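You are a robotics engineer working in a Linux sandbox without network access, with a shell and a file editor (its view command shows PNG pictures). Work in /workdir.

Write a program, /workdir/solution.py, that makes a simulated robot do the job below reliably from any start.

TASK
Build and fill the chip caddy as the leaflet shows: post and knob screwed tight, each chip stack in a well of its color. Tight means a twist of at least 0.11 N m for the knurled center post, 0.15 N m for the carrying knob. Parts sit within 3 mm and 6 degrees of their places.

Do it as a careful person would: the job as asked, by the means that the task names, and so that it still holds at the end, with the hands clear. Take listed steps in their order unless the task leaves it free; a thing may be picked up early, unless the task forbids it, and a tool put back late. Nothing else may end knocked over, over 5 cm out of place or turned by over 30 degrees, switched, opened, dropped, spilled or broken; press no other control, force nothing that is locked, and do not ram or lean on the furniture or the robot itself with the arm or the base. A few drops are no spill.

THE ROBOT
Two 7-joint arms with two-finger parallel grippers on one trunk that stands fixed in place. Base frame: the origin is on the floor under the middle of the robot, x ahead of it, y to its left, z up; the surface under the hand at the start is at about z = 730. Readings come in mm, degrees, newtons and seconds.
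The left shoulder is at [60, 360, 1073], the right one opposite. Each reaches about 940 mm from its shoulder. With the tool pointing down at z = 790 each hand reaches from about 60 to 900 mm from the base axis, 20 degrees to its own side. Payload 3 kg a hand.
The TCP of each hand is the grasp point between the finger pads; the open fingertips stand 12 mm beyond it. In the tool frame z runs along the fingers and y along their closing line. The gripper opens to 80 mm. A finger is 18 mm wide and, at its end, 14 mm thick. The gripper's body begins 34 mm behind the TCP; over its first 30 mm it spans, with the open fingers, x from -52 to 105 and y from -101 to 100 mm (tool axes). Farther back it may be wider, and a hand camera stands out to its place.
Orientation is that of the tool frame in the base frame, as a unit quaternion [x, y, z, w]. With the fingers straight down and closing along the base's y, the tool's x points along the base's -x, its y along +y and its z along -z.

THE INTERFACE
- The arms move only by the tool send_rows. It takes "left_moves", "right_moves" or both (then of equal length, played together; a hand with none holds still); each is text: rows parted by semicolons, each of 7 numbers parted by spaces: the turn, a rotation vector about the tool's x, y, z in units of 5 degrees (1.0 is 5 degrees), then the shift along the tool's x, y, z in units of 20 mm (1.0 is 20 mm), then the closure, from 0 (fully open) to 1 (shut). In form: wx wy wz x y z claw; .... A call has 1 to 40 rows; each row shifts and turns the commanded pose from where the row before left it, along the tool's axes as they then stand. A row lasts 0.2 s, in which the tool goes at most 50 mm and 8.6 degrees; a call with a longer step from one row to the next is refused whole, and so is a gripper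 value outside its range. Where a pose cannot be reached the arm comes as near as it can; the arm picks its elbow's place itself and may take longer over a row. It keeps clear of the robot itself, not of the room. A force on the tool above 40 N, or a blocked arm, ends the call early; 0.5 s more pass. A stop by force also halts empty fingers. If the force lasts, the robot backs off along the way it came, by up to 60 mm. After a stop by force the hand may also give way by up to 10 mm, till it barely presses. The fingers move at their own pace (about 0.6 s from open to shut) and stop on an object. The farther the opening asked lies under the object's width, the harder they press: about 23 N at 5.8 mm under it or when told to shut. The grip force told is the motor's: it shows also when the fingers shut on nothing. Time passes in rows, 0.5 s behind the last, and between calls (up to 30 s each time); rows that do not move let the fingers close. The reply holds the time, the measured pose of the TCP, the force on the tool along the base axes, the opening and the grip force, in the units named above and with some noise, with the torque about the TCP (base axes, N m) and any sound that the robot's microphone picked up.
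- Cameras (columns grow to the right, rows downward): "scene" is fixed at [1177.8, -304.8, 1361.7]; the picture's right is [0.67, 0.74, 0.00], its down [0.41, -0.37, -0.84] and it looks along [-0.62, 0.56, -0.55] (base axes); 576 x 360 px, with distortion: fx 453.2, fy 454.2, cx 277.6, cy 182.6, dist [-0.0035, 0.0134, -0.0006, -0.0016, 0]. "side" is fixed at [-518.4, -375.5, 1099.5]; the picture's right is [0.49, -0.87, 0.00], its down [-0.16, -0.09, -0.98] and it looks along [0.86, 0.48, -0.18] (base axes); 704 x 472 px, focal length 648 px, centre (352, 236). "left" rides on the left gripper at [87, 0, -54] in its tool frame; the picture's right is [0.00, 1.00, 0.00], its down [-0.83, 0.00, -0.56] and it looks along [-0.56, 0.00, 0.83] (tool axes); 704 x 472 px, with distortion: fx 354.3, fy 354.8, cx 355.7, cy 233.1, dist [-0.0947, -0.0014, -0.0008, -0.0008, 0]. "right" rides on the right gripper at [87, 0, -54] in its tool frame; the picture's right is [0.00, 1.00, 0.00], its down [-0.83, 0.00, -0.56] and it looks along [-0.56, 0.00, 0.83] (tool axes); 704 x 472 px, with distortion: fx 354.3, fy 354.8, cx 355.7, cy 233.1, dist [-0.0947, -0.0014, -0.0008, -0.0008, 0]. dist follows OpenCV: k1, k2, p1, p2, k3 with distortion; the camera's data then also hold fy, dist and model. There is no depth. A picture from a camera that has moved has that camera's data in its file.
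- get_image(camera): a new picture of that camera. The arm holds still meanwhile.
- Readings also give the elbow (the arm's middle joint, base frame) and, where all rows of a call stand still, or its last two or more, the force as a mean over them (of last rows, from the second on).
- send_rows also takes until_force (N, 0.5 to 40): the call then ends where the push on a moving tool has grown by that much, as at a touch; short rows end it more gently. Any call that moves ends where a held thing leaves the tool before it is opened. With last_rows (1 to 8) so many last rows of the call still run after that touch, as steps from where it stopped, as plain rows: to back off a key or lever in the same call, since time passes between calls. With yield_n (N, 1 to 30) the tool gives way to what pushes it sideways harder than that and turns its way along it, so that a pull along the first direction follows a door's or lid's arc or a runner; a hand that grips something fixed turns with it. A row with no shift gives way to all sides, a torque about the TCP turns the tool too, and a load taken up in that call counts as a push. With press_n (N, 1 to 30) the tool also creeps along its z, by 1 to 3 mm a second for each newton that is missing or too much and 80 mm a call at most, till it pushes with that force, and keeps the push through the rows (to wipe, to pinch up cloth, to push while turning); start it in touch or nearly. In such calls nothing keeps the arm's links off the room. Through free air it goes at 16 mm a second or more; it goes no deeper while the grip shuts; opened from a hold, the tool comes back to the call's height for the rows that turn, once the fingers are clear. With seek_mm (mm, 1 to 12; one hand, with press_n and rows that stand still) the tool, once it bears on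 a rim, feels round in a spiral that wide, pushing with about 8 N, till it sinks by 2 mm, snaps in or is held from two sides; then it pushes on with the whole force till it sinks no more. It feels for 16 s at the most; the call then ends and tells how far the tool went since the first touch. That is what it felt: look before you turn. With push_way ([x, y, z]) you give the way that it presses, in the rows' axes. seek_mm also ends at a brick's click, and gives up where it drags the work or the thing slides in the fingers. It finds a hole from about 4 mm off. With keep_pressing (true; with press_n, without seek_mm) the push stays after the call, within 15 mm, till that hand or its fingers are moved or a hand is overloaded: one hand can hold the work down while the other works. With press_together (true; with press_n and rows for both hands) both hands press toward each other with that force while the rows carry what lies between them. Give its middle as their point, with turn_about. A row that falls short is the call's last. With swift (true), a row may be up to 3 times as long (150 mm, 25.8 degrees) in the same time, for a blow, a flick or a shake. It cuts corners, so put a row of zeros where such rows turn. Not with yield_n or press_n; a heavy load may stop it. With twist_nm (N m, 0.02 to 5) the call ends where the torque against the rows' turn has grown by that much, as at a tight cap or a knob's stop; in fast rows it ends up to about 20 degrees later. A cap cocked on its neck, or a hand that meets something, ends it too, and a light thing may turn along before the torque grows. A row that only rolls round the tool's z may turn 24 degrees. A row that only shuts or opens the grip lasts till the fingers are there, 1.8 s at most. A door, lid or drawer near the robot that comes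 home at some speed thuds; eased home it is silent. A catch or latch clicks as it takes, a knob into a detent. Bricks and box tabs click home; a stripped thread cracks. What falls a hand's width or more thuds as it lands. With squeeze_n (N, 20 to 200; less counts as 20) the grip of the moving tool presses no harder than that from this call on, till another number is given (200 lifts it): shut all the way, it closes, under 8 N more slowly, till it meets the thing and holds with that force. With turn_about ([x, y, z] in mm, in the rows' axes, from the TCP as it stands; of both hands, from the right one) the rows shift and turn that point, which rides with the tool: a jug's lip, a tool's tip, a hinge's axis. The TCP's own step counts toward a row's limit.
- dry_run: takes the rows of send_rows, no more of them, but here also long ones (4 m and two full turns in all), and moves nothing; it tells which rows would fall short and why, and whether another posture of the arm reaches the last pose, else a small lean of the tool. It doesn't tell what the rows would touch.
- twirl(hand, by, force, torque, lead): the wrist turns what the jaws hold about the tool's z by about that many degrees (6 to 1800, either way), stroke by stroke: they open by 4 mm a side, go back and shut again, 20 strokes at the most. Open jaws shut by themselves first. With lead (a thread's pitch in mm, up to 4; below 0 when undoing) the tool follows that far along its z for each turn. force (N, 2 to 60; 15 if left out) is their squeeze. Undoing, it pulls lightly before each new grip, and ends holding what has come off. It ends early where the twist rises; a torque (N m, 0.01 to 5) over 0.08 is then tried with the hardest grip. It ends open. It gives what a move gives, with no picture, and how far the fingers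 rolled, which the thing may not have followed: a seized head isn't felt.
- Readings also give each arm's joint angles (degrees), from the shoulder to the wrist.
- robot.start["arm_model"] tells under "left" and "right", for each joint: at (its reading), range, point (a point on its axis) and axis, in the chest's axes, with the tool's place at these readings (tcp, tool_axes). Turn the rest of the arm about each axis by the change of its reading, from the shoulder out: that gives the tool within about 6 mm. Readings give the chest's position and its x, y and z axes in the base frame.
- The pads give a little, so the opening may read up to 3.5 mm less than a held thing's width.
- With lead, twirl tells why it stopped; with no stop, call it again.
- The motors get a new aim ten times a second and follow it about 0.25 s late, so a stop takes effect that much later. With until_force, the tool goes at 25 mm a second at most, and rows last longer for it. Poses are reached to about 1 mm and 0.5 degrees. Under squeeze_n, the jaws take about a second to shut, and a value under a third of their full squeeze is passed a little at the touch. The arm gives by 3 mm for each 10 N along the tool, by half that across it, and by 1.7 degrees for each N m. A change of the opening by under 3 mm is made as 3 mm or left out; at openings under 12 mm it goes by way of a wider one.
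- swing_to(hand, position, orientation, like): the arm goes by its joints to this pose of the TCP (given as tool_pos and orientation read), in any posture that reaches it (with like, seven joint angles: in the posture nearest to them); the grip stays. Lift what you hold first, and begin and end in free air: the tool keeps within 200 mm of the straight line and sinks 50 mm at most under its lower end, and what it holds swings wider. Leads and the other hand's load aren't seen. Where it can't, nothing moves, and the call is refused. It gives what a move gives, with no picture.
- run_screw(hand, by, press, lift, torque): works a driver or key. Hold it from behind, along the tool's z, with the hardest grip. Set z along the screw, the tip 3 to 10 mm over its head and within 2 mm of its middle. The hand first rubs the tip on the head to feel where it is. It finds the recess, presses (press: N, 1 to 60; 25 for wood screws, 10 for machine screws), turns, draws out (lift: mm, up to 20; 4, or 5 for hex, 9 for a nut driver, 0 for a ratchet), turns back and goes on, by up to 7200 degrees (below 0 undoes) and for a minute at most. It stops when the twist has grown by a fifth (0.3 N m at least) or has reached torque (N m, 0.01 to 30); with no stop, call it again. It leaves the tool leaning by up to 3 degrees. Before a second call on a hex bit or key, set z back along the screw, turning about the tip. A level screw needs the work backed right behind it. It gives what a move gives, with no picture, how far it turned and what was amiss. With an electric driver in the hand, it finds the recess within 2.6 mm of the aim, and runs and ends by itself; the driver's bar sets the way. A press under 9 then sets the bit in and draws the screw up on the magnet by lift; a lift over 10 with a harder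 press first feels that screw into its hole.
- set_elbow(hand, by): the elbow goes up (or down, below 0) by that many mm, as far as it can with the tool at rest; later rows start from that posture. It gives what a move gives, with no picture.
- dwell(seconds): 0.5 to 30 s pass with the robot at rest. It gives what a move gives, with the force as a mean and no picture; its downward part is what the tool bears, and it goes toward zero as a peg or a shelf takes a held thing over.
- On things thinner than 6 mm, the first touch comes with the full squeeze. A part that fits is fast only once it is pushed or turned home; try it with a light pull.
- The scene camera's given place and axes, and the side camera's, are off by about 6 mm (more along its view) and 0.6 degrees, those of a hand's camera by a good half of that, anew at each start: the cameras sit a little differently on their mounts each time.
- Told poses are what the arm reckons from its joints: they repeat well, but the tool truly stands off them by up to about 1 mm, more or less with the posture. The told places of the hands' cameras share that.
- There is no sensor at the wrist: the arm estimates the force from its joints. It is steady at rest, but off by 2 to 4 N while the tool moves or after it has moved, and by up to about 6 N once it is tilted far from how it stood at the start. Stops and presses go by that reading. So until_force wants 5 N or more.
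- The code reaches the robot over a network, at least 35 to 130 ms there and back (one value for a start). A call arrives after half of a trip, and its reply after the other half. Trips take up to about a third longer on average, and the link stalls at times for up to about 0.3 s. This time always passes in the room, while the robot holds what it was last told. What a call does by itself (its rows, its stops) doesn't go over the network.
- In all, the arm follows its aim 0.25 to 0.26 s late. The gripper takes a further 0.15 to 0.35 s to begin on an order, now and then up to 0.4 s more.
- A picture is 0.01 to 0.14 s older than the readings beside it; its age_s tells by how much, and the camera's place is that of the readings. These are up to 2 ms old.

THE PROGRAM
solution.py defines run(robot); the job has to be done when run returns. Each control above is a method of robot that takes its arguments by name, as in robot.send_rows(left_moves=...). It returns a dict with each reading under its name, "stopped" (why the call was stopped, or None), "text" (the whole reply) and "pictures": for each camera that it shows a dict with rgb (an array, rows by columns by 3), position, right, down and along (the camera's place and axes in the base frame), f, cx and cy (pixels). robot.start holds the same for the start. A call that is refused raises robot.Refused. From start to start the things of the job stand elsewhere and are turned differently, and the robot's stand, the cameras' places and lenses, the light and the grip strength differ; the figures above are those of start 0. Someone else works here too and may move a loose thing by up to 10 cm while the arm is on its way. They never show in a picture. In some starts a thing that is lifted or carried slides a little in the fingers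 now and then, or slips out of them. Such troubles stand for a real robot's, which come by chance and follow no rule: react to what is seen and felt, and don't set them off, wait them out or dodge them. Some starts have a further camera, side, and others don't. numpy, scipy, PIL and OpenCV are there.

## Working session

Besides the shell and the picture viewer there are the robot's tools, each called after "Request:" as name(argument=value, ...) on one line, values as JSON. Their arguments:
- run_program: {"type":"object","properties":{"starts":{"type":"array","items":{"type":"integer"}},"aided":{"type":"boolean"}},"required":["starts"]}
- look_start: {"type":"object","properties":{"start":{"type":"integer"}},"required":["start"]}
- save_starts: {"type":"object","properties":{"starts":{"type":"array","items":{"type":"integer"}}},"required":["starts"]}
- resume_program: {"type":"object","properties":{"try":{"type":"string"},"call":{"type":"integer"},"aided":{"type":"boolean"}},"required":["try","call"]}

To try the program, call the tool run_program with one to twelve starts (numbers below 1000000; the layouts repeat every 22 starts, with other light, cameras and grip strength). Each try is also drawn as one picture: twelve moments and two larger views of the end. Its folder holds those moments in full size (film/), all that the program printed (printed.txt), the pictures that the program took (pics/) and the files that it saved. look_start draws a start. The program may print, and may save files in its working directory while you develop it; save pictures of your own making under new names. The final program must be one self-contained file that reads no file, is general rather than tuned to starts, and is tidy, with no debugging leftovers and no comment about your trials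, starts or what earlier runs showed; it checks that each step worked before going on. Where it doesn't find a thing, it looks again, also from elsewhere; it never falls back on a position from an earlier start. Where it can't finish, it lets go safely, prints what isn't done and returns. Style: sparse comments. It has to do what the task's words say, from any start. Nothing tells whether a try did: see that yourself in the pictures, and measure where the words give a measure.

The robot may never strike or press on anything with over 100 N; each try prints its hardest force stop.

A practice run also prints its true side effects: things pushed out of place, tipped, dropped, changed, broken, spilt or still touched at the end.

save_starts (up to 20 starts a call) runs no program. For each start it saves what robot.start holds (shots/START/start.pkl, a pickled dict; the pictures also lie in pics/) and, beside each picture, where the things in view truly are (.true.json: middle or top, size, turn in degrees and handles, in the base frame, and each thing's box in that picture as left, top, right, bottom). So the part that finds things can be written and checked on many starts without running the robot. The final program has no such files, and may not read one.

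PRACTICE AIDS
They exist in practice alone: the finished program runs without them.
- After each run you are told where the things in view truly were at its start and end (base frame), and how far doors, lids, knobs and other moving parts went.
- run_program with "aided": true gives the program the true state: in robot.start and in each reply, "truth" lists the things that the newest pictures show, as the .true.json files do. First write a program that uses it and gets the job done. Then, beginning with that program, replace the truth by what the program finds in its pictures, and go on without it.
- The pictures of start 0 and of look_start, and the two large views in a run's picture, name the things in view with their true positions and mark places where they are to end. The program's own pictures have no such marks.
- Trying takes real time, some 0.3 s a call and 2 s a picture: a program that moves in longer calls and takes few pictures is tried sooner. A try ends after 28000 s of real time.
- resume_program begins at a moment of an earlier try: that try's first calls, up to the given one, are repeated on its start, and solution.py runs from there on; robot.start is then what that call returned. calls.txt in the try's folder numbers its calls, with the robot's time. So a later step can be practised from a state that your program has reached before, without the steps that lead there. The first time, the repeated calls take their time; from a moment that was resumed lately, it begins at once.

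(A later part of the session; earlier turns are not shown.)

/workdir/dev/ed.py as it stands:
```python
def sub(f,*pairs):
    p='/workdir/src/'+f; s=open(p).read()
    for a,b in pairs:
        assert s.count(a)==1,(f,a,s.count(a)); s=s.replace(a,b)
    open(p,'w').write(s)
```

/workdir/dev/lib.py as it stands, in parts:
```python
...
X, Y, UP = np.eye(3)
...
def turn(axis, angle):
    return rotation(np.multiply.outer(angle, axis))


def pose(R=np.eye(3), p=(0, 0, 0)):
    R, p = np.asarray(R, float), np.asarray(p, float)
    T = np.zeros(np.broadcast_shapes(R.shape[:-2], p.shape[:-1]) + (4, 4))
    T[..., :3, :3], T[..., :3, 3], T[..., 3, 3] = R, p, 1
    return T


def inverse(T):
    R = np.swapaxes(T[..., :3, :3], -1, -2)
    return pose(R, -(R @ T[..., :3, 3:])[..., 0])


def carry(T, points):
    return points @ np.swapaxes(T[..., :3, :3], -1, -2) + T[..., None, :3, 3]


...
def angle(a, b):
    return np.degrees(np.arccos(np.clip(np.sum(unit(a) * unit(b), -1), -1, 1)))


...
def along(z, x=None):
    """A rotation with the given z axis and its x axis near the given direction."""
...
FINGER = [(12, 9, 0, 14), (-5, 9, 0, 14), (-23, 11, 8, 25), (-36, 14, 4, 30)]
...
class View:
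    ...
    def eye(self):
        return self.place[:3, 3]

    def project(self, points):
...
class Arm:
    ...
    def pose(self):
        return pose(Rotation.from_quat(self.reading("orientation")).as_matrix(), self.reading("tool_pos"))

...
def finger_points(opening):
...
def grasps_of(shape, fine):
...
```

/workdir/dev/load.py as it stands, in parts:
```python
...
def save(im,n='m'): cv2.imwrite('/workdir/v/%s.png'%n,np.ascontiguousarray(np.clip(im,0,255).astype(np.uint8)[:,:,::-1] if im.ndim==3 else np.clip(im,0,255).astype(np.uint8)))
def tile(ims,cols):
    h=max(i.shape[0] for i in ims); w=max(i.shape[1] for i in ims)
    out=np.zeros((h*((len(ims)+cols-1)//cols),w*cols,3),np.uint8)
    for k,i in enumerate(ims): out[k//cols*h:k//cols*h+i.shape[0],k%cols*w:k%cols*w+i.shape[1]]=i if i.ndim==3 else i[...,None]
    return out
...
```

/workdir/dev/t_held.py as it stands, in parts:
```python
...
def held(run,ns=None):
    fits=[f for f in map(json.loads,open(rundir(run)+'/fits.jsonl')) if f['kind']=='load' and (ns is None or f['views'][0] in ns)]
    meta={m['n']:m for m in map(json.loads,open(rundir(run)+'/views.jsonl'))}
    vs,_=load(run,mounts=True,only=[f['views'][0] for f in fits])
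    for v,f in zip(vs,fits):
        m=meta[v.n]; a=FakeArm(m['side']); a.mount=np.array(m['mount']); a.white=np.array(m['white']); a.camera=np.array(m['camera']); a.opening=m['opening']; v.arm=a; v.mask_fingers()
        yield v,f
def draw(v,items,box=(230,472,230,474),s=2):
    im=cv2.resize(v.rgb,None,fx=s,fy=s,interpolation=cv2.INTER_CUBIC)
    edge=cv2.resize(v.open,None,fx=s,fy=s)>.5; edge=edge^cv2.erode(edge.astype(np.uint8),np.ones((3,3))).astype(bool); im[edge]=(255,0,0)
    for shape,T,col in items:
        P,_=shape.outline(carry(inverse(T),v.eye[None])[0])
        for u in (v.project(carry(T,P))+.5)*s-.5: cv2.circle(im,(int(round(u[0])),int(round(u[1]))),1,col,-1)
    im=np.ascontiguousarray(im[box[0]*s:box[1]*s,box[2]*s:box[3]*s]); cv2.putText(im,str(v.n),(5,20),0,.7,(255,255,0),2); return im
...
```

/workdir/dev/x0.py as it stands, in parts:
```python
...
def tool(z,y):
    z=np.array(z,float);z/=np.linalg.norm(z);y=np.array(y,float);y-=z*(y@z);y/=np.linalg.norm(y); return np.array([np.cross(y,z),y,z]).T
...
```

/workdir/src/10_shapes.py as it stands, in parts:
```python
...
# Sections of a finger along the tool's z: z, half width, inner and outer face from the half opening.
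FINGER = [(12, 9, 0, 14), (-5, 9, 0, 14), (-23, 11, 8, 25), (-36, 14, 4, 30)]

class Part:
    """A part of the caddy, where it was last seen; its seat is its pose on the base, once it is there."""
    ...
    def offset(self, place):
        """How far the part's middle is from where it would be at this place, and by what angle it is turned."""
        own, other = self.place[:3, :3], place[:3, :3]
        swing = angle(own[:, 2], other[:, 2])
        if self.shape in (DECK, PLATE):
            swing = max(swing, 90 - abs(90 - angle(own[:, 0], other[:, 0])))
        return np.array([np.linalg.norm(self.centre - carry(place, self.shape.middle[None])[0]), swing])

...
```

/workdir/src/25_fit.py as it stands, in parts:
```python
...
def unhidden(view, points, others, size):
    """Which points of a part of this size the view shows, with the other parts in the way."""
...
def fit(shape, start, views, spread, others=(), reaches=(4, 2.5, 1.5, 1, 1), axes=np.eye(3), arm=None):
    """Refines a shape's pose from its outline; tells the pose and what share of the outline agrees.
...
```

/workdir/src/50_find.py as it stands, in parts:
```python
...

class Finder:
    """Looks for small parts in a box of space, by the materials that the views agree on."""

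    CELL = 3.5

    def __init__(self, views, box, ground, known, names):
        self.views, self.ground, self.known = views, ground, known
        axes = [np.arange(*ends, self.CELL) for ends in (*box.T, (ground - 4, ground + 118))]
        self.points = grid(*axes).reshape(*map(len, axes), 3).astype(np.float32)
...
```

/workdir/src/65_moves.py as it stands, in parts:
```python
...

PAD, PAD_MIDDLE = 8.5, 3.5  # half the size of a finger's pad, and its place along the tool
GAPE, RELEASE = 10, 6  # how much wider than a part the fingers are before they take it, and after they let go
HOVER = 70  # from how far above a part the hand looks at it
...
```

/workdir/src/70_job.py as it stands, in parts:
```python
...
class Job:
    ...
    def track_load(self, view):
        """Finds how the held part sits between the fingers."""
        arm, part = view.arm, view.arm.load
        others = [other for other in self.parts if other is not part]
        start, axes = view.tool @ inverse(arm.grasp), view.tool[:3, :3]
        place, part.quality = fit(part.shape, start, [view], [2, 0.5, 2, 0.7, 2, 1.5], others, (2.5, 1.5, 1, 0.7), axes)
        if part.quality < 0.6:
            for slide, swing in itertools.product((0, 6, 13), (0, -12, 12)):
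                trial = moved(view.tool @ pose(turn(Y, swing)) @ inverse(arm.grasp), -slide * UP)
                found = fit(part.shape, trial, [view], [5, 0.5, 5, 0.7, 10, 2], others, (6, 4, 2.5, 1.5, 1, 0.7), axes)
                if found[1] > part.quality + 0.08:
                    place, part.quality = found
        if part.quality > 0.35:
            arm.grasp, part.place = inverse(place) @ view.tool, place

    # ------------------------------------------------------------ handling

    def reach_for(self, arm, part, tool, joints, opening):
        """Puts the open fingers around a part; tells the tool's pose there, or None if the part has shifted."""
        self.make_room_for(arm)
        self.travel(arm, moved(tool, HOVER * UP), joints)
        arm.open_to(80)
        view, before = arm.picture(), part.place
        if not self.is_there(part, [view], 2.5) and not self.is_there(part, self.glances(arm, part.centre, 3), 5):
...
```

View /workdir/runs/031_start48/watch.png

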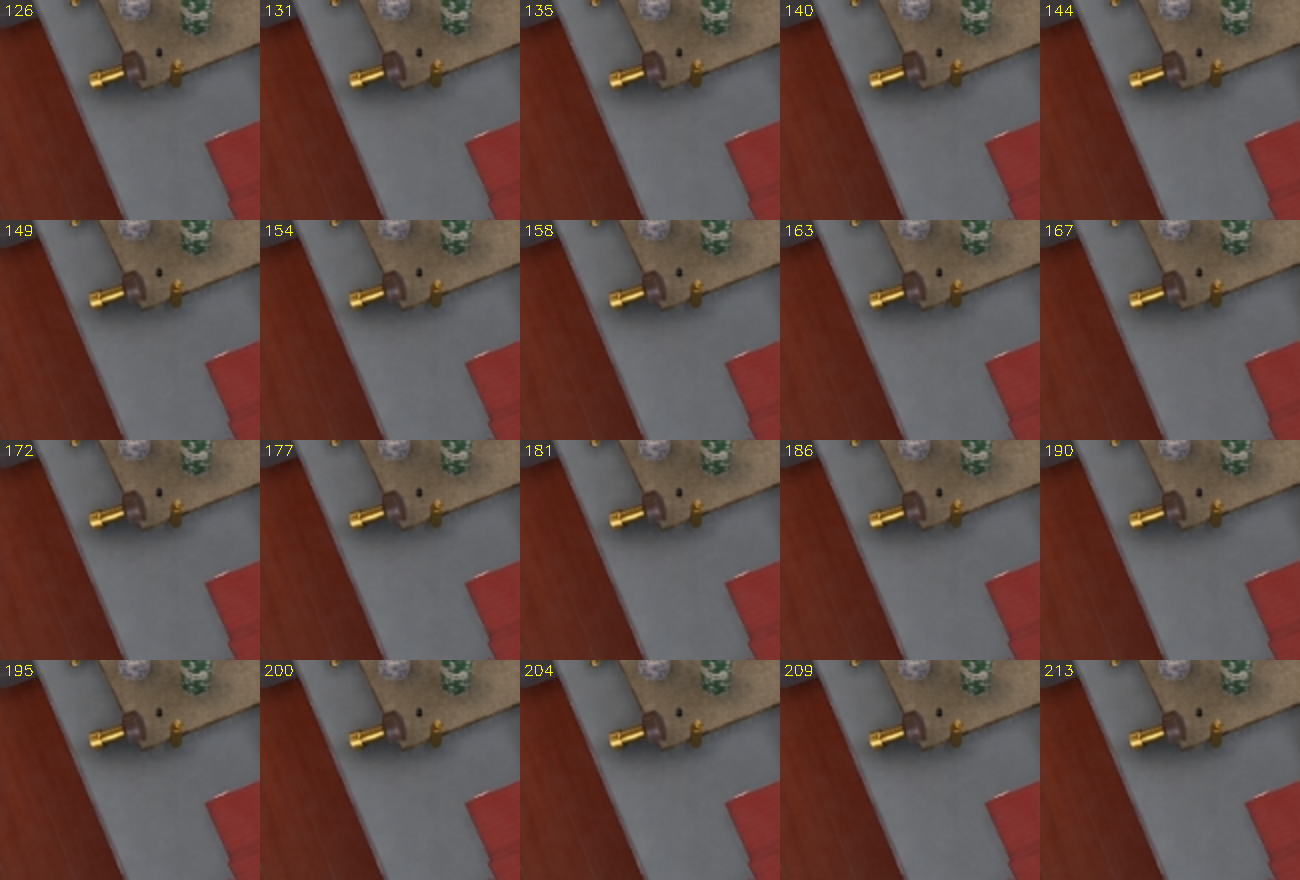

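```bash
cd /workdir; cd dev; python3 - <<'E'
from t_held import *
ims=[]
for run,n in (('029_start47',235),('029_start47',82),('029_start45',494),('029_start45',606)):
  for v,f in held(run,[n]):
    s=4; im=cv2.resize(v.rgb,None,fx=s,fy=s,interpolation=cv2.INTER_CUBIC)
    def poly(P,col):
        u=(v.project(carry(v.tool,np.array(P,float)))+.5)*s-.5; cv2.polylines(im,[np.rint(u).astype(np.int32)],True,col,1)
    for side in (1,-1):
        for z,h,a,b,col in ((12,9,0,14,(255,0,0)),(-5,9,0,14,(255,0,0)),(-5,9,0,10,(0,255,0)),(-23,11,8,25,(255,255,0)),(-23,11,19,25,(0,255,255))):
            poly([(x,side*(v.opening/2+y),z) for x,y in ((-h,a),(h,a),(h,b),(-h,b))],col)
    c=int(355-v.opening*1.9-60); ims.append(im[315*s:472*s,(c-60)*s:(c+120)*s]); print(v.opening)
save(tile(ims,2))
E
```

```text
7.2
23.2
57.7
```

View /workdir/v/m.png

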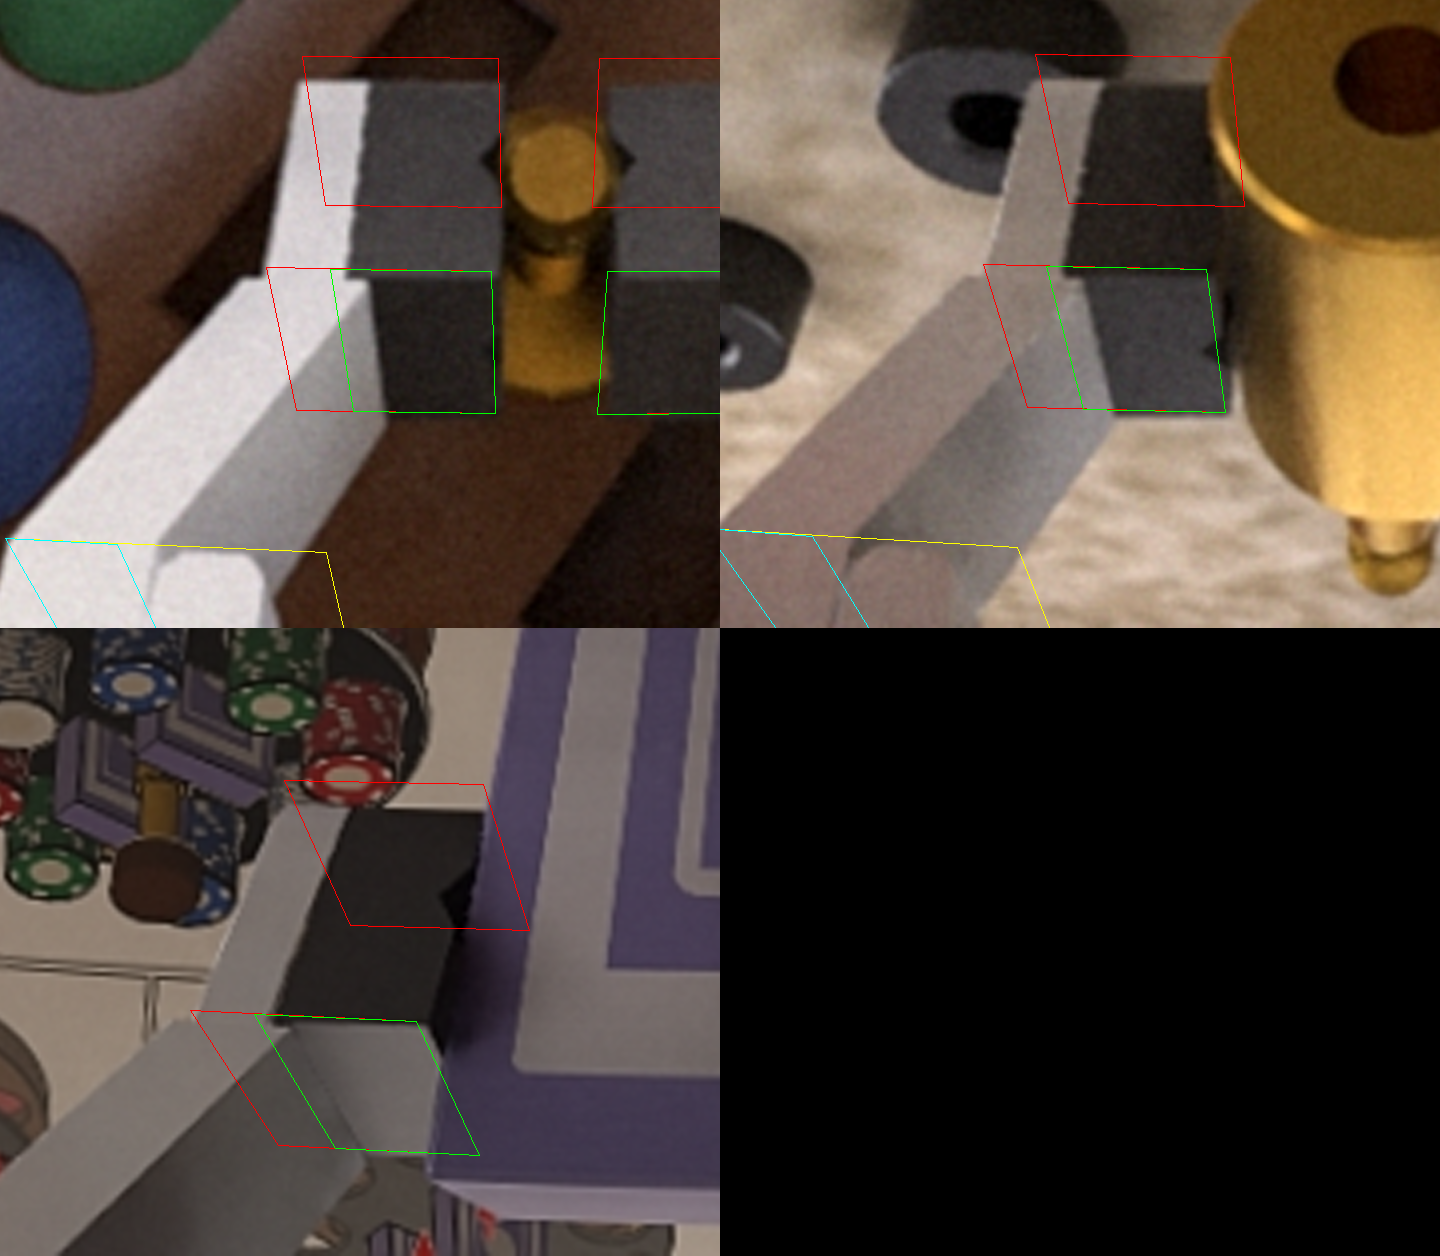

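```bash
cd /workdir; cat dev/ed.py; cp -r src /tmp/src_ctx5; python3 - <<'E'
import sys; sys.path.insert(0,'dev')
import lib, numpy as np
old={(s,f):len(lib.grasps_of(getattr(lib,s),f).poses) for s in('POST','PILLAR','KNOB','STACK','DECK','PLATE') for f in(False,True)}
lib.FINGER[:]=[(12, 9, 0, 14), (-5, 9, 0, 14), (-5.1, 9, 7, 14), (-23, 11, 10, 25), (-36, 14, 4, 30)]
lib.finger_points.cache_clear(); lib.grasps_of.cache_clear()
print({k:(v,len(lib.grasps_of(getattr(lib,k[0]),k[1]).poses)) for k,v in old.items()})
E
grep -n "axes" src/*.py
```

```text
def sub(f,*pairs):
    p='/workdir/src/'+f; s=open(p).read()
    for a,b in pairs:
        assert s.count(a)==1,(f,a,s.count(a)); s=s.replace(a,b)
    open(p,'w').write(s)
{('POST', False): (175, 175), ('POST', True): (757, 773), ('PILLAR', False): (116, 116), ('PILLAR', True): (452, 452), ('KNOB', False): (68, 74), ('KNOB', True): (248, 268), ('STACK', False): (86, 86), ('STACK', True): (302, 302), ('DECK', False): (160, 160), ('DECK', True): (558, 558), ('PLATE', False): (12, 12), ('PLATE', True): (12, 12)}
src/00_head.py:56:    R = np.swapaxes(T[..., :3, :3], -1, -2)
src/00_head.py:61:    return points @ np.swapaxes(T[..., :3, :3], -1, -2) + T[..., None, :3, 3]
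src/00_head.py:95:def grid(*axes):
src/00_head.py:96:    return np.stack(np.meshgrid(*axes, indexing="ij"), -1).reshape(-1, len(axes)).astype(float)
src/20_view.py:13:    axes = np.array([picture["right"], picture["down"], picture["along"]]).T
src/20_view.py:14:    return pose(Rotation.from_matrix(axes).as_matrix(), picture["position"])
src/25_fit.py:62:def fit(shape, start, views, spread, others=(), reaches=(4, 2.5, 1.5, 1, 1), axes=np.eye(3), arm=None):
src/25_fit.py:65:    The spread (three shifts, three turns, in the given axes) says how far the start may be off.
src/25_fit.py:68:    frame = pose(axes, carry(start, shape.middle[None])[0])
src/30_linkage.py:4:    """Both pairs of turns about two crossed axes that bring start to end."""
src/30_linkage.py:22:        self.home = chest @ pose(np.array(model["tool_axes"]).T, model["tcp"])
src/40_arm.py:12:        chest = pose(np.array(readings["chest axes"]).T, readings["chest position"])
src/50_find.py:120:        axes = [np.arange(*ends, self.CELL) for ends in (*box.T, (ground - 4, ground + 118))]
src/50_find.py:121:        self.points = grid(*axes).reshape(*map(len, axes), 3).astype(np.float32)
src/50_find.py:124:        shares = share_of(views, self.points.reshape(len(axes[0]), -1, 3), self.materials, tall)[0]
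src/70_job.py:252:        start, axes = view.tool @ inverse(arm.grasp), view.tool[:3, :3]
src/70_job.py:253:        place, part.quality = fit(part.shape, start, [view], [2, 0.5, 2, 0.7, 2, 1.5], others, (2.5, 1.5, 1, 0.7), axes)
src/70_job.py:257:                found = fit(part.shape, trial, [view], [5, 0.5, 5, 0.7, 10, 2], others, (6, 4, 2.5, 1.5, 1, 0.7), axes)
```

```bash
cd /workdir; python3 - <<'E'
import sys; sys.path.insert(0,'dev')
from ed import sub
sub('10_shapes.py',("FINGER = [(12, 9, 0, 14), (-5, 9, 0, 14), (-23, 11, 8, 25), (-36, 14, 4, 30)]",
"FINGER = [(12, 9, 0, 14), (-5, 9, 0, 14), (-5.1, 9, 7, 14), (-23, 11, 10, 25), (-36, 14, 4, 30)]\nPAD, PAD_MIDDLE = 8.5, 3.5  # half the size of a finger's pad, and its place along the tool"))
sub('65_moves.py',("PAD, PAD_MIDDLE = 8.5, 3.5  # half the size of a finger's pad, and its place along the tool\n",""))
sub('25_fit.py',("axes=np.eye(3), arm=None):","frame=None, arm=None):"),
("The spread (three shifts, three turns, in the given axes) says how far the start may be off.","The spread (three shifts and three turns, about its middle or in the frame) says how far the start may be off."),
("    frame = pose(axes, carry(start, shape.middle[None])[0])\n","    frame = pose(p=carry(start, shape.middle[None])[0]) if frame is None else frame\n"))
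sub('50_find.py',("class Finder:",'''def refine_held(part, view, others):
    """Fits a held part anew. It may have slid down or swung about the pads, but only a good share of outline proves it."""
    closing = view.tool[:3, 1]
    pads = pose(along(closing, UP), carry(view.tool, PAD_MIDDLE * UP[None])[0])

    def trial(slide, swing, spread, reaches):
        start = pads @ pose(turn(UP, swing), -slide * X) @ inverse(pads) @ part.place
        place, quality = fit(part.shape, start, [view], spread, others, reaches, pads)
        outline = carry(place, part.shape.outline(carry(inverse(place), view.eye[None])[0])[0])
        pixels = view.project(outline)[unhidden(view, outline, others, part.shape.size)]
        return (quality - 0.45) * len(np.unique(pixels // 8, axis=0)), quality, place

    best = trial(0, 0, [2.5, 0.8, 0.5, 0.7, 1, 1.5], (2.5, 1.5, 1, 0.7))
    if best[1] < 0.78:
        slipped = max((trial(slide, swing, [5, 1.5, 0.5, 0.7, 1, 8], (6, 4, 2.5, 1.5, 1, 0.7))
                       for slide, swing in itertools.product((2, 9, 17), (0, -14, 14))), key=lambda found: found[0])
        if slipped[0] > max(best[0], 0) + 4:
            best = slipped
    evidence, part.quality, place = best
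    if evidence > 2:
        part.place = place


class Finder:'''))
s=open('src/70_job.py').read()
a=s.index('        arm, part = view.arm, view.arm.load\n        others'); b=s.index('    # ------------------------------------------------------------ handling')
s=s[:a]+'''        arm, part = view.arm, view.arm.load
        part.place = view.tool @ inverse(arm.grasp)
        refine_held(part, view, [other for other in self.parts if other is not part])
        arm.grasp = inverse(part.place) @ view.tool

'''+s[b:]
open('src/70_job.py','w').write(s)
E
python3 dev/build.py; cd dev; cat > t_slip.py <<'E'
from t_held import *
import time
from multiprocessing import Pool
def foot(p,T): return carry(T,np.array([[0,0,p.shape.low],[0,0,p.shape.high]]))
def one(run):
    out=[]
    for v,f in held(run):
        p=Part(f['name'],np.array(f['before'])); t=time.time(); refine_held(p,v,[]); dt=time.time()-t
        B,L=np.array(f['before']),np.array(f['place']); T=p.place
        line='%s %d %s q%.2f(%.2f) %.1fs new-before %s %.1f  logged-before %s %.1f'%(run[-2:],v.n,p.name,p.quality,f['q'],dt,np.round(p.centre-carry(B,p.shape.middle[None])[0],1),p.offset(B)[1],np.round(carry(L,p.shape.middle[None])[0]-carry(B,p.shape.middle[None])[0],1),angle(L[:3,2],B[:3,2]))
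        errs=[]
        if SIM and v.n%3==0:
          pads=pose(along(v.tool[:3,1],UP),carry(v.tool,PAD_MIDDLE*UP[None])[0])
          for slide,swing in ((4,0),(8,0),(14,3),(21,0),(5,15)):
            q=Part(p.name,pads@inverse(pose(turn(UP,swing),-slide*X))@inverse(pads)@T); refine_held(q,v,[])
            errs.append(np.linalg.norm(foot(q,q.place)-foot(q,T),axis=1).max())
        out.append((line,p.offset(B),errs,p.quality))
    return out
SIM=len(sys.argv)>1
if __name__=='__main__':
    R=sum(Pool(2).map(one,['029_start%d'%s for s in(45,46,47,48)]),[])
    for line,off,errs,q in R:
        if off[0]>1.8 or off[1]>2 or q<0.6 or (errs and max(errs)>2): print(line,np.round(errs,1))
    print(len(R),'median off',np.median([r[1] for r in R],0))
    if SIM: E=np.array([r[2] for r in R if r[2]]); print(len(E),(E<2).mean(0))
E
time OMP_NUM_THREADS=1 python3 t_slip.py sim
```

```text
45 84 post q0.85(0.37) 0.0s new-before [-0.7  0.3 -2.7] 1.1  logged-before [-2.4 -2.7  6.5] 10.3 [ 4.   8.  14.3 21.  24.5]
45 88 post q0.48(0.79) 0.1s new-before [0. 0. 0.] 0.0  logged-before [-2.7 -1.2 -8.3] 9.0 []
45 92 post q0.00(0.27) 0.1s new-before [0. 0. 0.] 0.0  logged-before [0. 0. 0.] 0.0 []
45 162 post q0.80(0.78) 0.0s new-before [ 0.  -0.4  0.3] 0.2  logged-before [ 0.  -0.4  0.3] 0.4 [0.7 1.2 3.1 2.2 0.7]
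45 204 post q0.19(0.25) 0.1s new-before [0. 0. 0.] 0.0  logged-before [0. 0. 0.] 0.0 [ 4.   8.  13.6 21.  13.7]
45 208 post q0.18(0.18) 0.1s new-before [0. 0. 0.] 0.0  logged-before [0. 0. 0.] 0.0 []
45 282 post q0.82(0.81) 0.0s new-before [0.1 0.1 0.3] 0.2  logged-before [ 0.5 -0.1 -0. ] 0.6 [2.1 0.5 5.  4.1 0.4]
45 360 pillar q0.72(0.68) 0.2s new-before [ 0.2 -0.3  0.8] 0.9  logged-before [ 0.3 -0.7  0.3] 0.8 [1.2 2.9 2.2 6.  1.4]
45 378 pillar q0.88(0.88) 0.0s new-before [-0.  -0.3 -0.3] 0.3  logged-before [-0.2 -0.2 -0.1] 0.5 [2.2 1.5 0.9 0.3 1.1]
45 393 pillar q0.84(0.87) 0.0s new-before [ 0.6 -0.1 -1. ] 2.0  logged-before [ 0.2 -0.4 -0.7] 2.7 [1.8 2.3 4.5 5.7 2. ]
45 412 pillar q0.93(0.95) 0.1s new-before [-1.1 -1.4 -1.7] 6.2  logged-before [-0.3 -1.3  1.2] 3.9 []
45 419 pillar q0.88(0.87) 0.1s new-before [ 1.   3.2 -1.7] 9.3  logged-before [ 0.2  0.6 -0.1] 0.4 []
45 494 deck q0.61(0.88) 0.2s new-before [-1.   1.2 -3.6] 0.5  logged-before [-0.9  2.1 -3.6] 1.6 []
45 498 deck q0.90(0.91) 0.0s new-before [-0.2  0.9 -0.5] 2.6  logged-before [-0.2  0.3 -0.3] 3.3 [2.4 1.3 1.6 1.2 1.2]
45 549 deck q0.89(0.90) 0.0s new-before [ 0.1  0.  -0.3] 0.3  logged-before [ 0.2 -0.  -0.3] 0.3 [2.1 0.2 0.5 1.7 1. ]
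45 588 deck q0.90(0.90) 0.0s new-before [ 0.1  1.6 -1.5] 0.7  logged-before [ 0.3  2.  -1.5] 0.2 [0.3 0.9 0.7 0.9 0.5]
45 630 white stack q0.86(0.88) 0.0s new-before [-0.3  0.2  0.2] 0.5  logged-before [-0.4  0.3  0.2] 0.5 [4.4 1.1 0.5 5.4 2.5]
45 651 white stack q0.64(0.63) 0.2s new-before [-0.   0.2 -0.5] 0.1  logged-before [-0.1  0.2 -0.5] 0.3 [ 0.2  1.1  0.1 21.   0.3]
45 672 red stack q0.74(0.74) 0.2s new-before [-0.8 -0.4 -0.5] 0.3  logged-before [-1.  -0.9 -0.1] 0.7 [2.  2.  0.3 2.9 1.5]
45 726 green stack q0.73(0.73) 0.2s new-before [-0.1 -0.2 -0.6] 0.5  logged-before [ 0.  -0.3 -0.7] 0.6 [0.4 1.6 2.1 0.5 0.2]
45 769 knob q0.89(0.88) 0.0s new-before [-0.8 -0.6 -2.2] 1.8  logged-before [-0.8 -0.6 -2.2] 1.8 []
46 138 pillar q0.89(0.90) 0.0s new-before [-0.4 -0.7  0.5] 1.0  logged-before [-0.2 -0.8  0.7] 1.3 [0.7 0.5 6.  6.  1.5]
46 162 pillar q0.90(0.89) 0.0s new-before [-0.5 -0.3 -1.1] 2.1  logged-before [-0.4 -0.3 -1. ] 2.3 [2.8 1.3 1.6 1.2 0.9]
46 181 pillar q0.91(0.90) 0.2s new-before [  2.8  -0.3 -19.4] 3.5  logged-before [  2.4  -0.3 -19.6] 3.7 []
46 189 pillar q0.80(0.78) 0.0s new-before [-0.2 -0.4  0.3] 0.4  logged-before [-0.7 -1.1 -0.6] 0.4 [3.1 4.  0.1 2.6 0.4]
46 210 pillar q0.82(0.83) 0.0s new-before [-0.2 -0.   0.1] 0.1  logged-before [-0.3 -0.1  0.2] 0.1 [1.5 3.6 5.6 5.1 1.9]
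46 288 deck q0.87(0.89) 0.0s new-before [-0.5  0.1 -0.8] 0.2  logged-before [-0.5  0.2 -0.9] 0.2 [ 0.1  0.1 12.5 15.5  0.1]
46 327 red stack q0.74(0.74) 0.2s new-before [-0.6 -0.8 -0.6] 1.2  logged-before [-0.5 -0.8 -0.6] 1.4 [0.6 0.9 2.2 1.8 0.3]
46 340 white stack q0.60(0.59) 0.2s new-before [-0.3 -0.  -0.8] 0.1  logged-before [-0.6  0.1 -0.8] 0.5 []
46 459 blue stack q0.73(0.72) 0.3s new-before [ 0.2 -0.2 -0.5] 0.5  logged-before [ 0.6 -0.4 -0.7] 0.8 [1.3 0.8 2.1 1.5 0.8]
46 546 green stack q0.76(0.79) 0.2s new-before [-0.3 -1.  -2.7] 0.5  logged-before [-0.6 -1.  -3.1] 1.0 [1.3 2.1 1.6 0.9 1.2]
46 582 knob q0.59(0.59) 0.3s new-before [ 0.4  0.5 -0.6] 0.3  logged-before [ 0.5  1.4 -0.8] 1.0 [3.5 4.6 5.6 1.5 1.4]
47 63 pillar q0.91(0.91) 0.0s new-before [ 0.1 -0.2  0.5] 0.6  logged-before [ 0.2 -0.4  0.4] 0.5 [0.4 3.6 6.4 4.  3.5]
47 78 post q0.87(0.87) 0.0s new-before [-0.6  0.6 -0.6] 0.3  logged-before [-0.9  0.5 -0.4] 0.3 [0.4 1.5 0.8 3.6 0.5]
47 91 post q0.91(0.60) 0.2s new-before [-0.5  0.2 -4.5] 14.4  logged-before [ 3.   3.7 -5.3] 6.6 []
47 95 post q0.93(0.91) 0.1s new-before [-0.8 -0.4 -3.4] 7.6  logged-before [-4.7 -4.1 -1.7] 12.1 []
47 99 post q0.82(0.81) 0.0s new-before [-0.   0.1 -0. ] 0.2  logged-before [-0.1  0.   0. ] 0.3 [ 0.5 12.5  0.7  0.1 12.3]
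47 109 post q0.96(0.87) 0.2s new-before [-0.2 -2.7 -0.4] 7.8  logged-before [-0.9 -0.6  0.9] 5.9 []
47 231 post q0.00(0.49) 0.1s new-before [0. 0. 0.] 0.0  logged-before [ -0.3  -0.2 -13.7] 5.8 [ 4.   8.  17.  21.  20.1]
47 235 post q0.33(0.63) 0.1s new-before [0. 0. 0.] 0.0  logged-before [-6.4 -3.8 -3.2] 13.7 []
47 239 post q0.43(0.91) 0.1s new-before [0. 0. 0.] 0.0  logged-before [-5.4 -2.5 -4.8] 9.1 []
47 243 post q0.86(0.89) 0.0s new-before [-0.7 -0.1 -0.2] 0.7  logged-before [-1.  -0.2 -0.2] 0.1 [ 4.   8.  14.2 21.  16.6]
47 330 pillar q0.80(0.82) 0.0s new-before [-0.3 -0.   0.7] 1.5  logged-before [-0.8 -0.7  0.4] 0.8 [0.9 1.4 2.1 2.  1.3]
47 345 pillar q0.88(0.88) 0.0s new-before [-0.9  0.3 -0.6] 1.9  logged-before [-0.9  0.4 -0.6] 2.0 [1.6 1.9 4.  5.1 1.7]
47 453 pillar q0.83(0.86) 0.0s new-before [ 0.9  0.1 -0.4] 0.4  logged-before [ 0.7  0.2 -0.3] 1.2 [2.7 5.8 9.5 3.6 3.6]
47 518 deck q0.91(0.72) 0.2s new-before [-0.1 -0.  -5.8] 0.3  logged-before [-0.1 -0.3 -2.6] 1.8 []
47 567 white stack q0.82(0.82) 0.0s new-before [ 0.9 -0.3  0.6] 0.7  logged-before [ 1.3 -0.3  0.8] 0.3 [2.5 0.4 1.1 0.1 1. ]
47 600 white stack q0.93(0.93) 0.0s new-before [ 0.8 -0.7  0.3] 0.1  logged-before [ 0.8 -0.9  0.3] 0.1 [ 0.4  0.8 10.  23.3 10.8]
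47 636 blue stack q0.81(0.84) 0.0s new-before [-0.3 -0.2  0.6] 0.2  logged-before [-0.3 -0.2  0.7] 0.3 [ 0.5  4.8 13.2 21.  14. ]
47 660 blue stack q0.82(0.80) 0.0s new-before [ 1.  -0.1  0.1] 0.3  logged-before [ 1.  -0.1 -0.7] 0.6 [0.7 2.5 1.4 2.4 1.8]
47 681 green stack q0.76(0.75) 0.2s new-before [-0.4 -0.1 -0.6] 0.5  logged-before [-0.5 -0.3 -0.3] 0.7 [2.  6.2 0.7 1.1 0.6]
48 63 post q0.81(0.00) 0.0s new-before [ 0.8  0.1 -0.5] 1.4  logged-before [0. 0. 0.] 0.0 [ 1.6  3.8 14.8 21.   0.4]
48 162 pillar q0.92(0.84) 0.2s new-before [  1.9  -0.7 -13.2] 3.8  logged-before [  2.   -0.7 -11.5] 0.5 [3.2 5.3 2.9 4.1 1.7]
48 166 pillar q0.88(0.90) 0.0s new-before [-0.6  0.7 -3.7] 2.0  logged-before [ 0.3  0.5 -2.9] 2.8 []
48 273 pillar q0.90(0.91) 0.0s new-before [ 0.3 -0.3 -0.2] 0.2  logged-before [ 0.4 -0.3 -0.4] 0.6 [ 2.6  4.9 11.5 24.2  4.7]
48 324 pillar q0.88(0.92) 0.0s new-before [-0.1 -0.1 -0.4] 0.7  logged-before [-0.1  0.  -0.3] 0.9 [ 0.2  0.1 16.  14.6 12.8]
48 348 pillar q0.85(0.85) 0.0s new-before [ 0.1 -0.1 -0.1] 0.5  logged-before [ 0.2 -0.1 -0.2] 0.5 [0.7 2.8 3.9 0.4 0.5]
48 453 deck q0.89(0.90) 0.0s new-before [ 0.5  0.4 -0.4] 0.4  logged-before [ 0.6  0.5 -0.5] 0.1 [ 4.1  3.9 11.4 15.   3.9]
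48 573 red stack q0.76(0.73) 0.2s new-before [-0.3 -0.1 -0.4] 0.2  logged-before [-0.3  0.1 -0.6] 0.4 [2.1 0.6 2.8 3.6 0.2]
48 591 blue stack q0.76(0.76) 0.2s new-before [ 0.5 -0.  -0.1] 0.0  logged-before [ 1.1 -0.5 -0.4] 0.8 [1.3 2.7 2.5 1.5 1.1]
48 612 green stack q0.83(0.85) 0.0s new-before [-0.7  0.7  0.5] 0.9  logged-before [-1.   1.2  0.8] 0.2 [3.2 2.  1.3 2.1 2. ]
48 630 blue stack q0.85(0.85) 0.0s new-before [0.4 0.8 0. ] 0.6  logged-before [0.9 1.1 0.4] 0.8 [1.2 1.1 1.5 3.  2.1]
175 median off [0.73 0.46]
65 [0.68 0.65 0.55 0.52 0.75]
real	0m37.456s
user	1m5.895s
sys	0m1.024s
```

```bash
cd /workdir/dev; cat > t_h2.py <<'E'
from t_held import *
ims=[]
for a in sys.argv[1:]:
    run,ns=a.split(':')
    for v,f in held('029_start'+run,[int(n) for n in ns.split(',')]):
        p=Part(f['name'],np.array(f['before'])); refine_held(p,v,[]); big=p.shape.size>40
        ims.append(draw(v,[(p.shape,np.array(f['before']),(0,255,0)),(p.shape,p.place,(0,255,255))],*(((0,472,110,598),1) if big else ())))
save(tile(ims,3))
E
python3 t_h2.py 45:412,419,494 47:518,636,453 48:273,453 46:288
```

```text
(no output)
```

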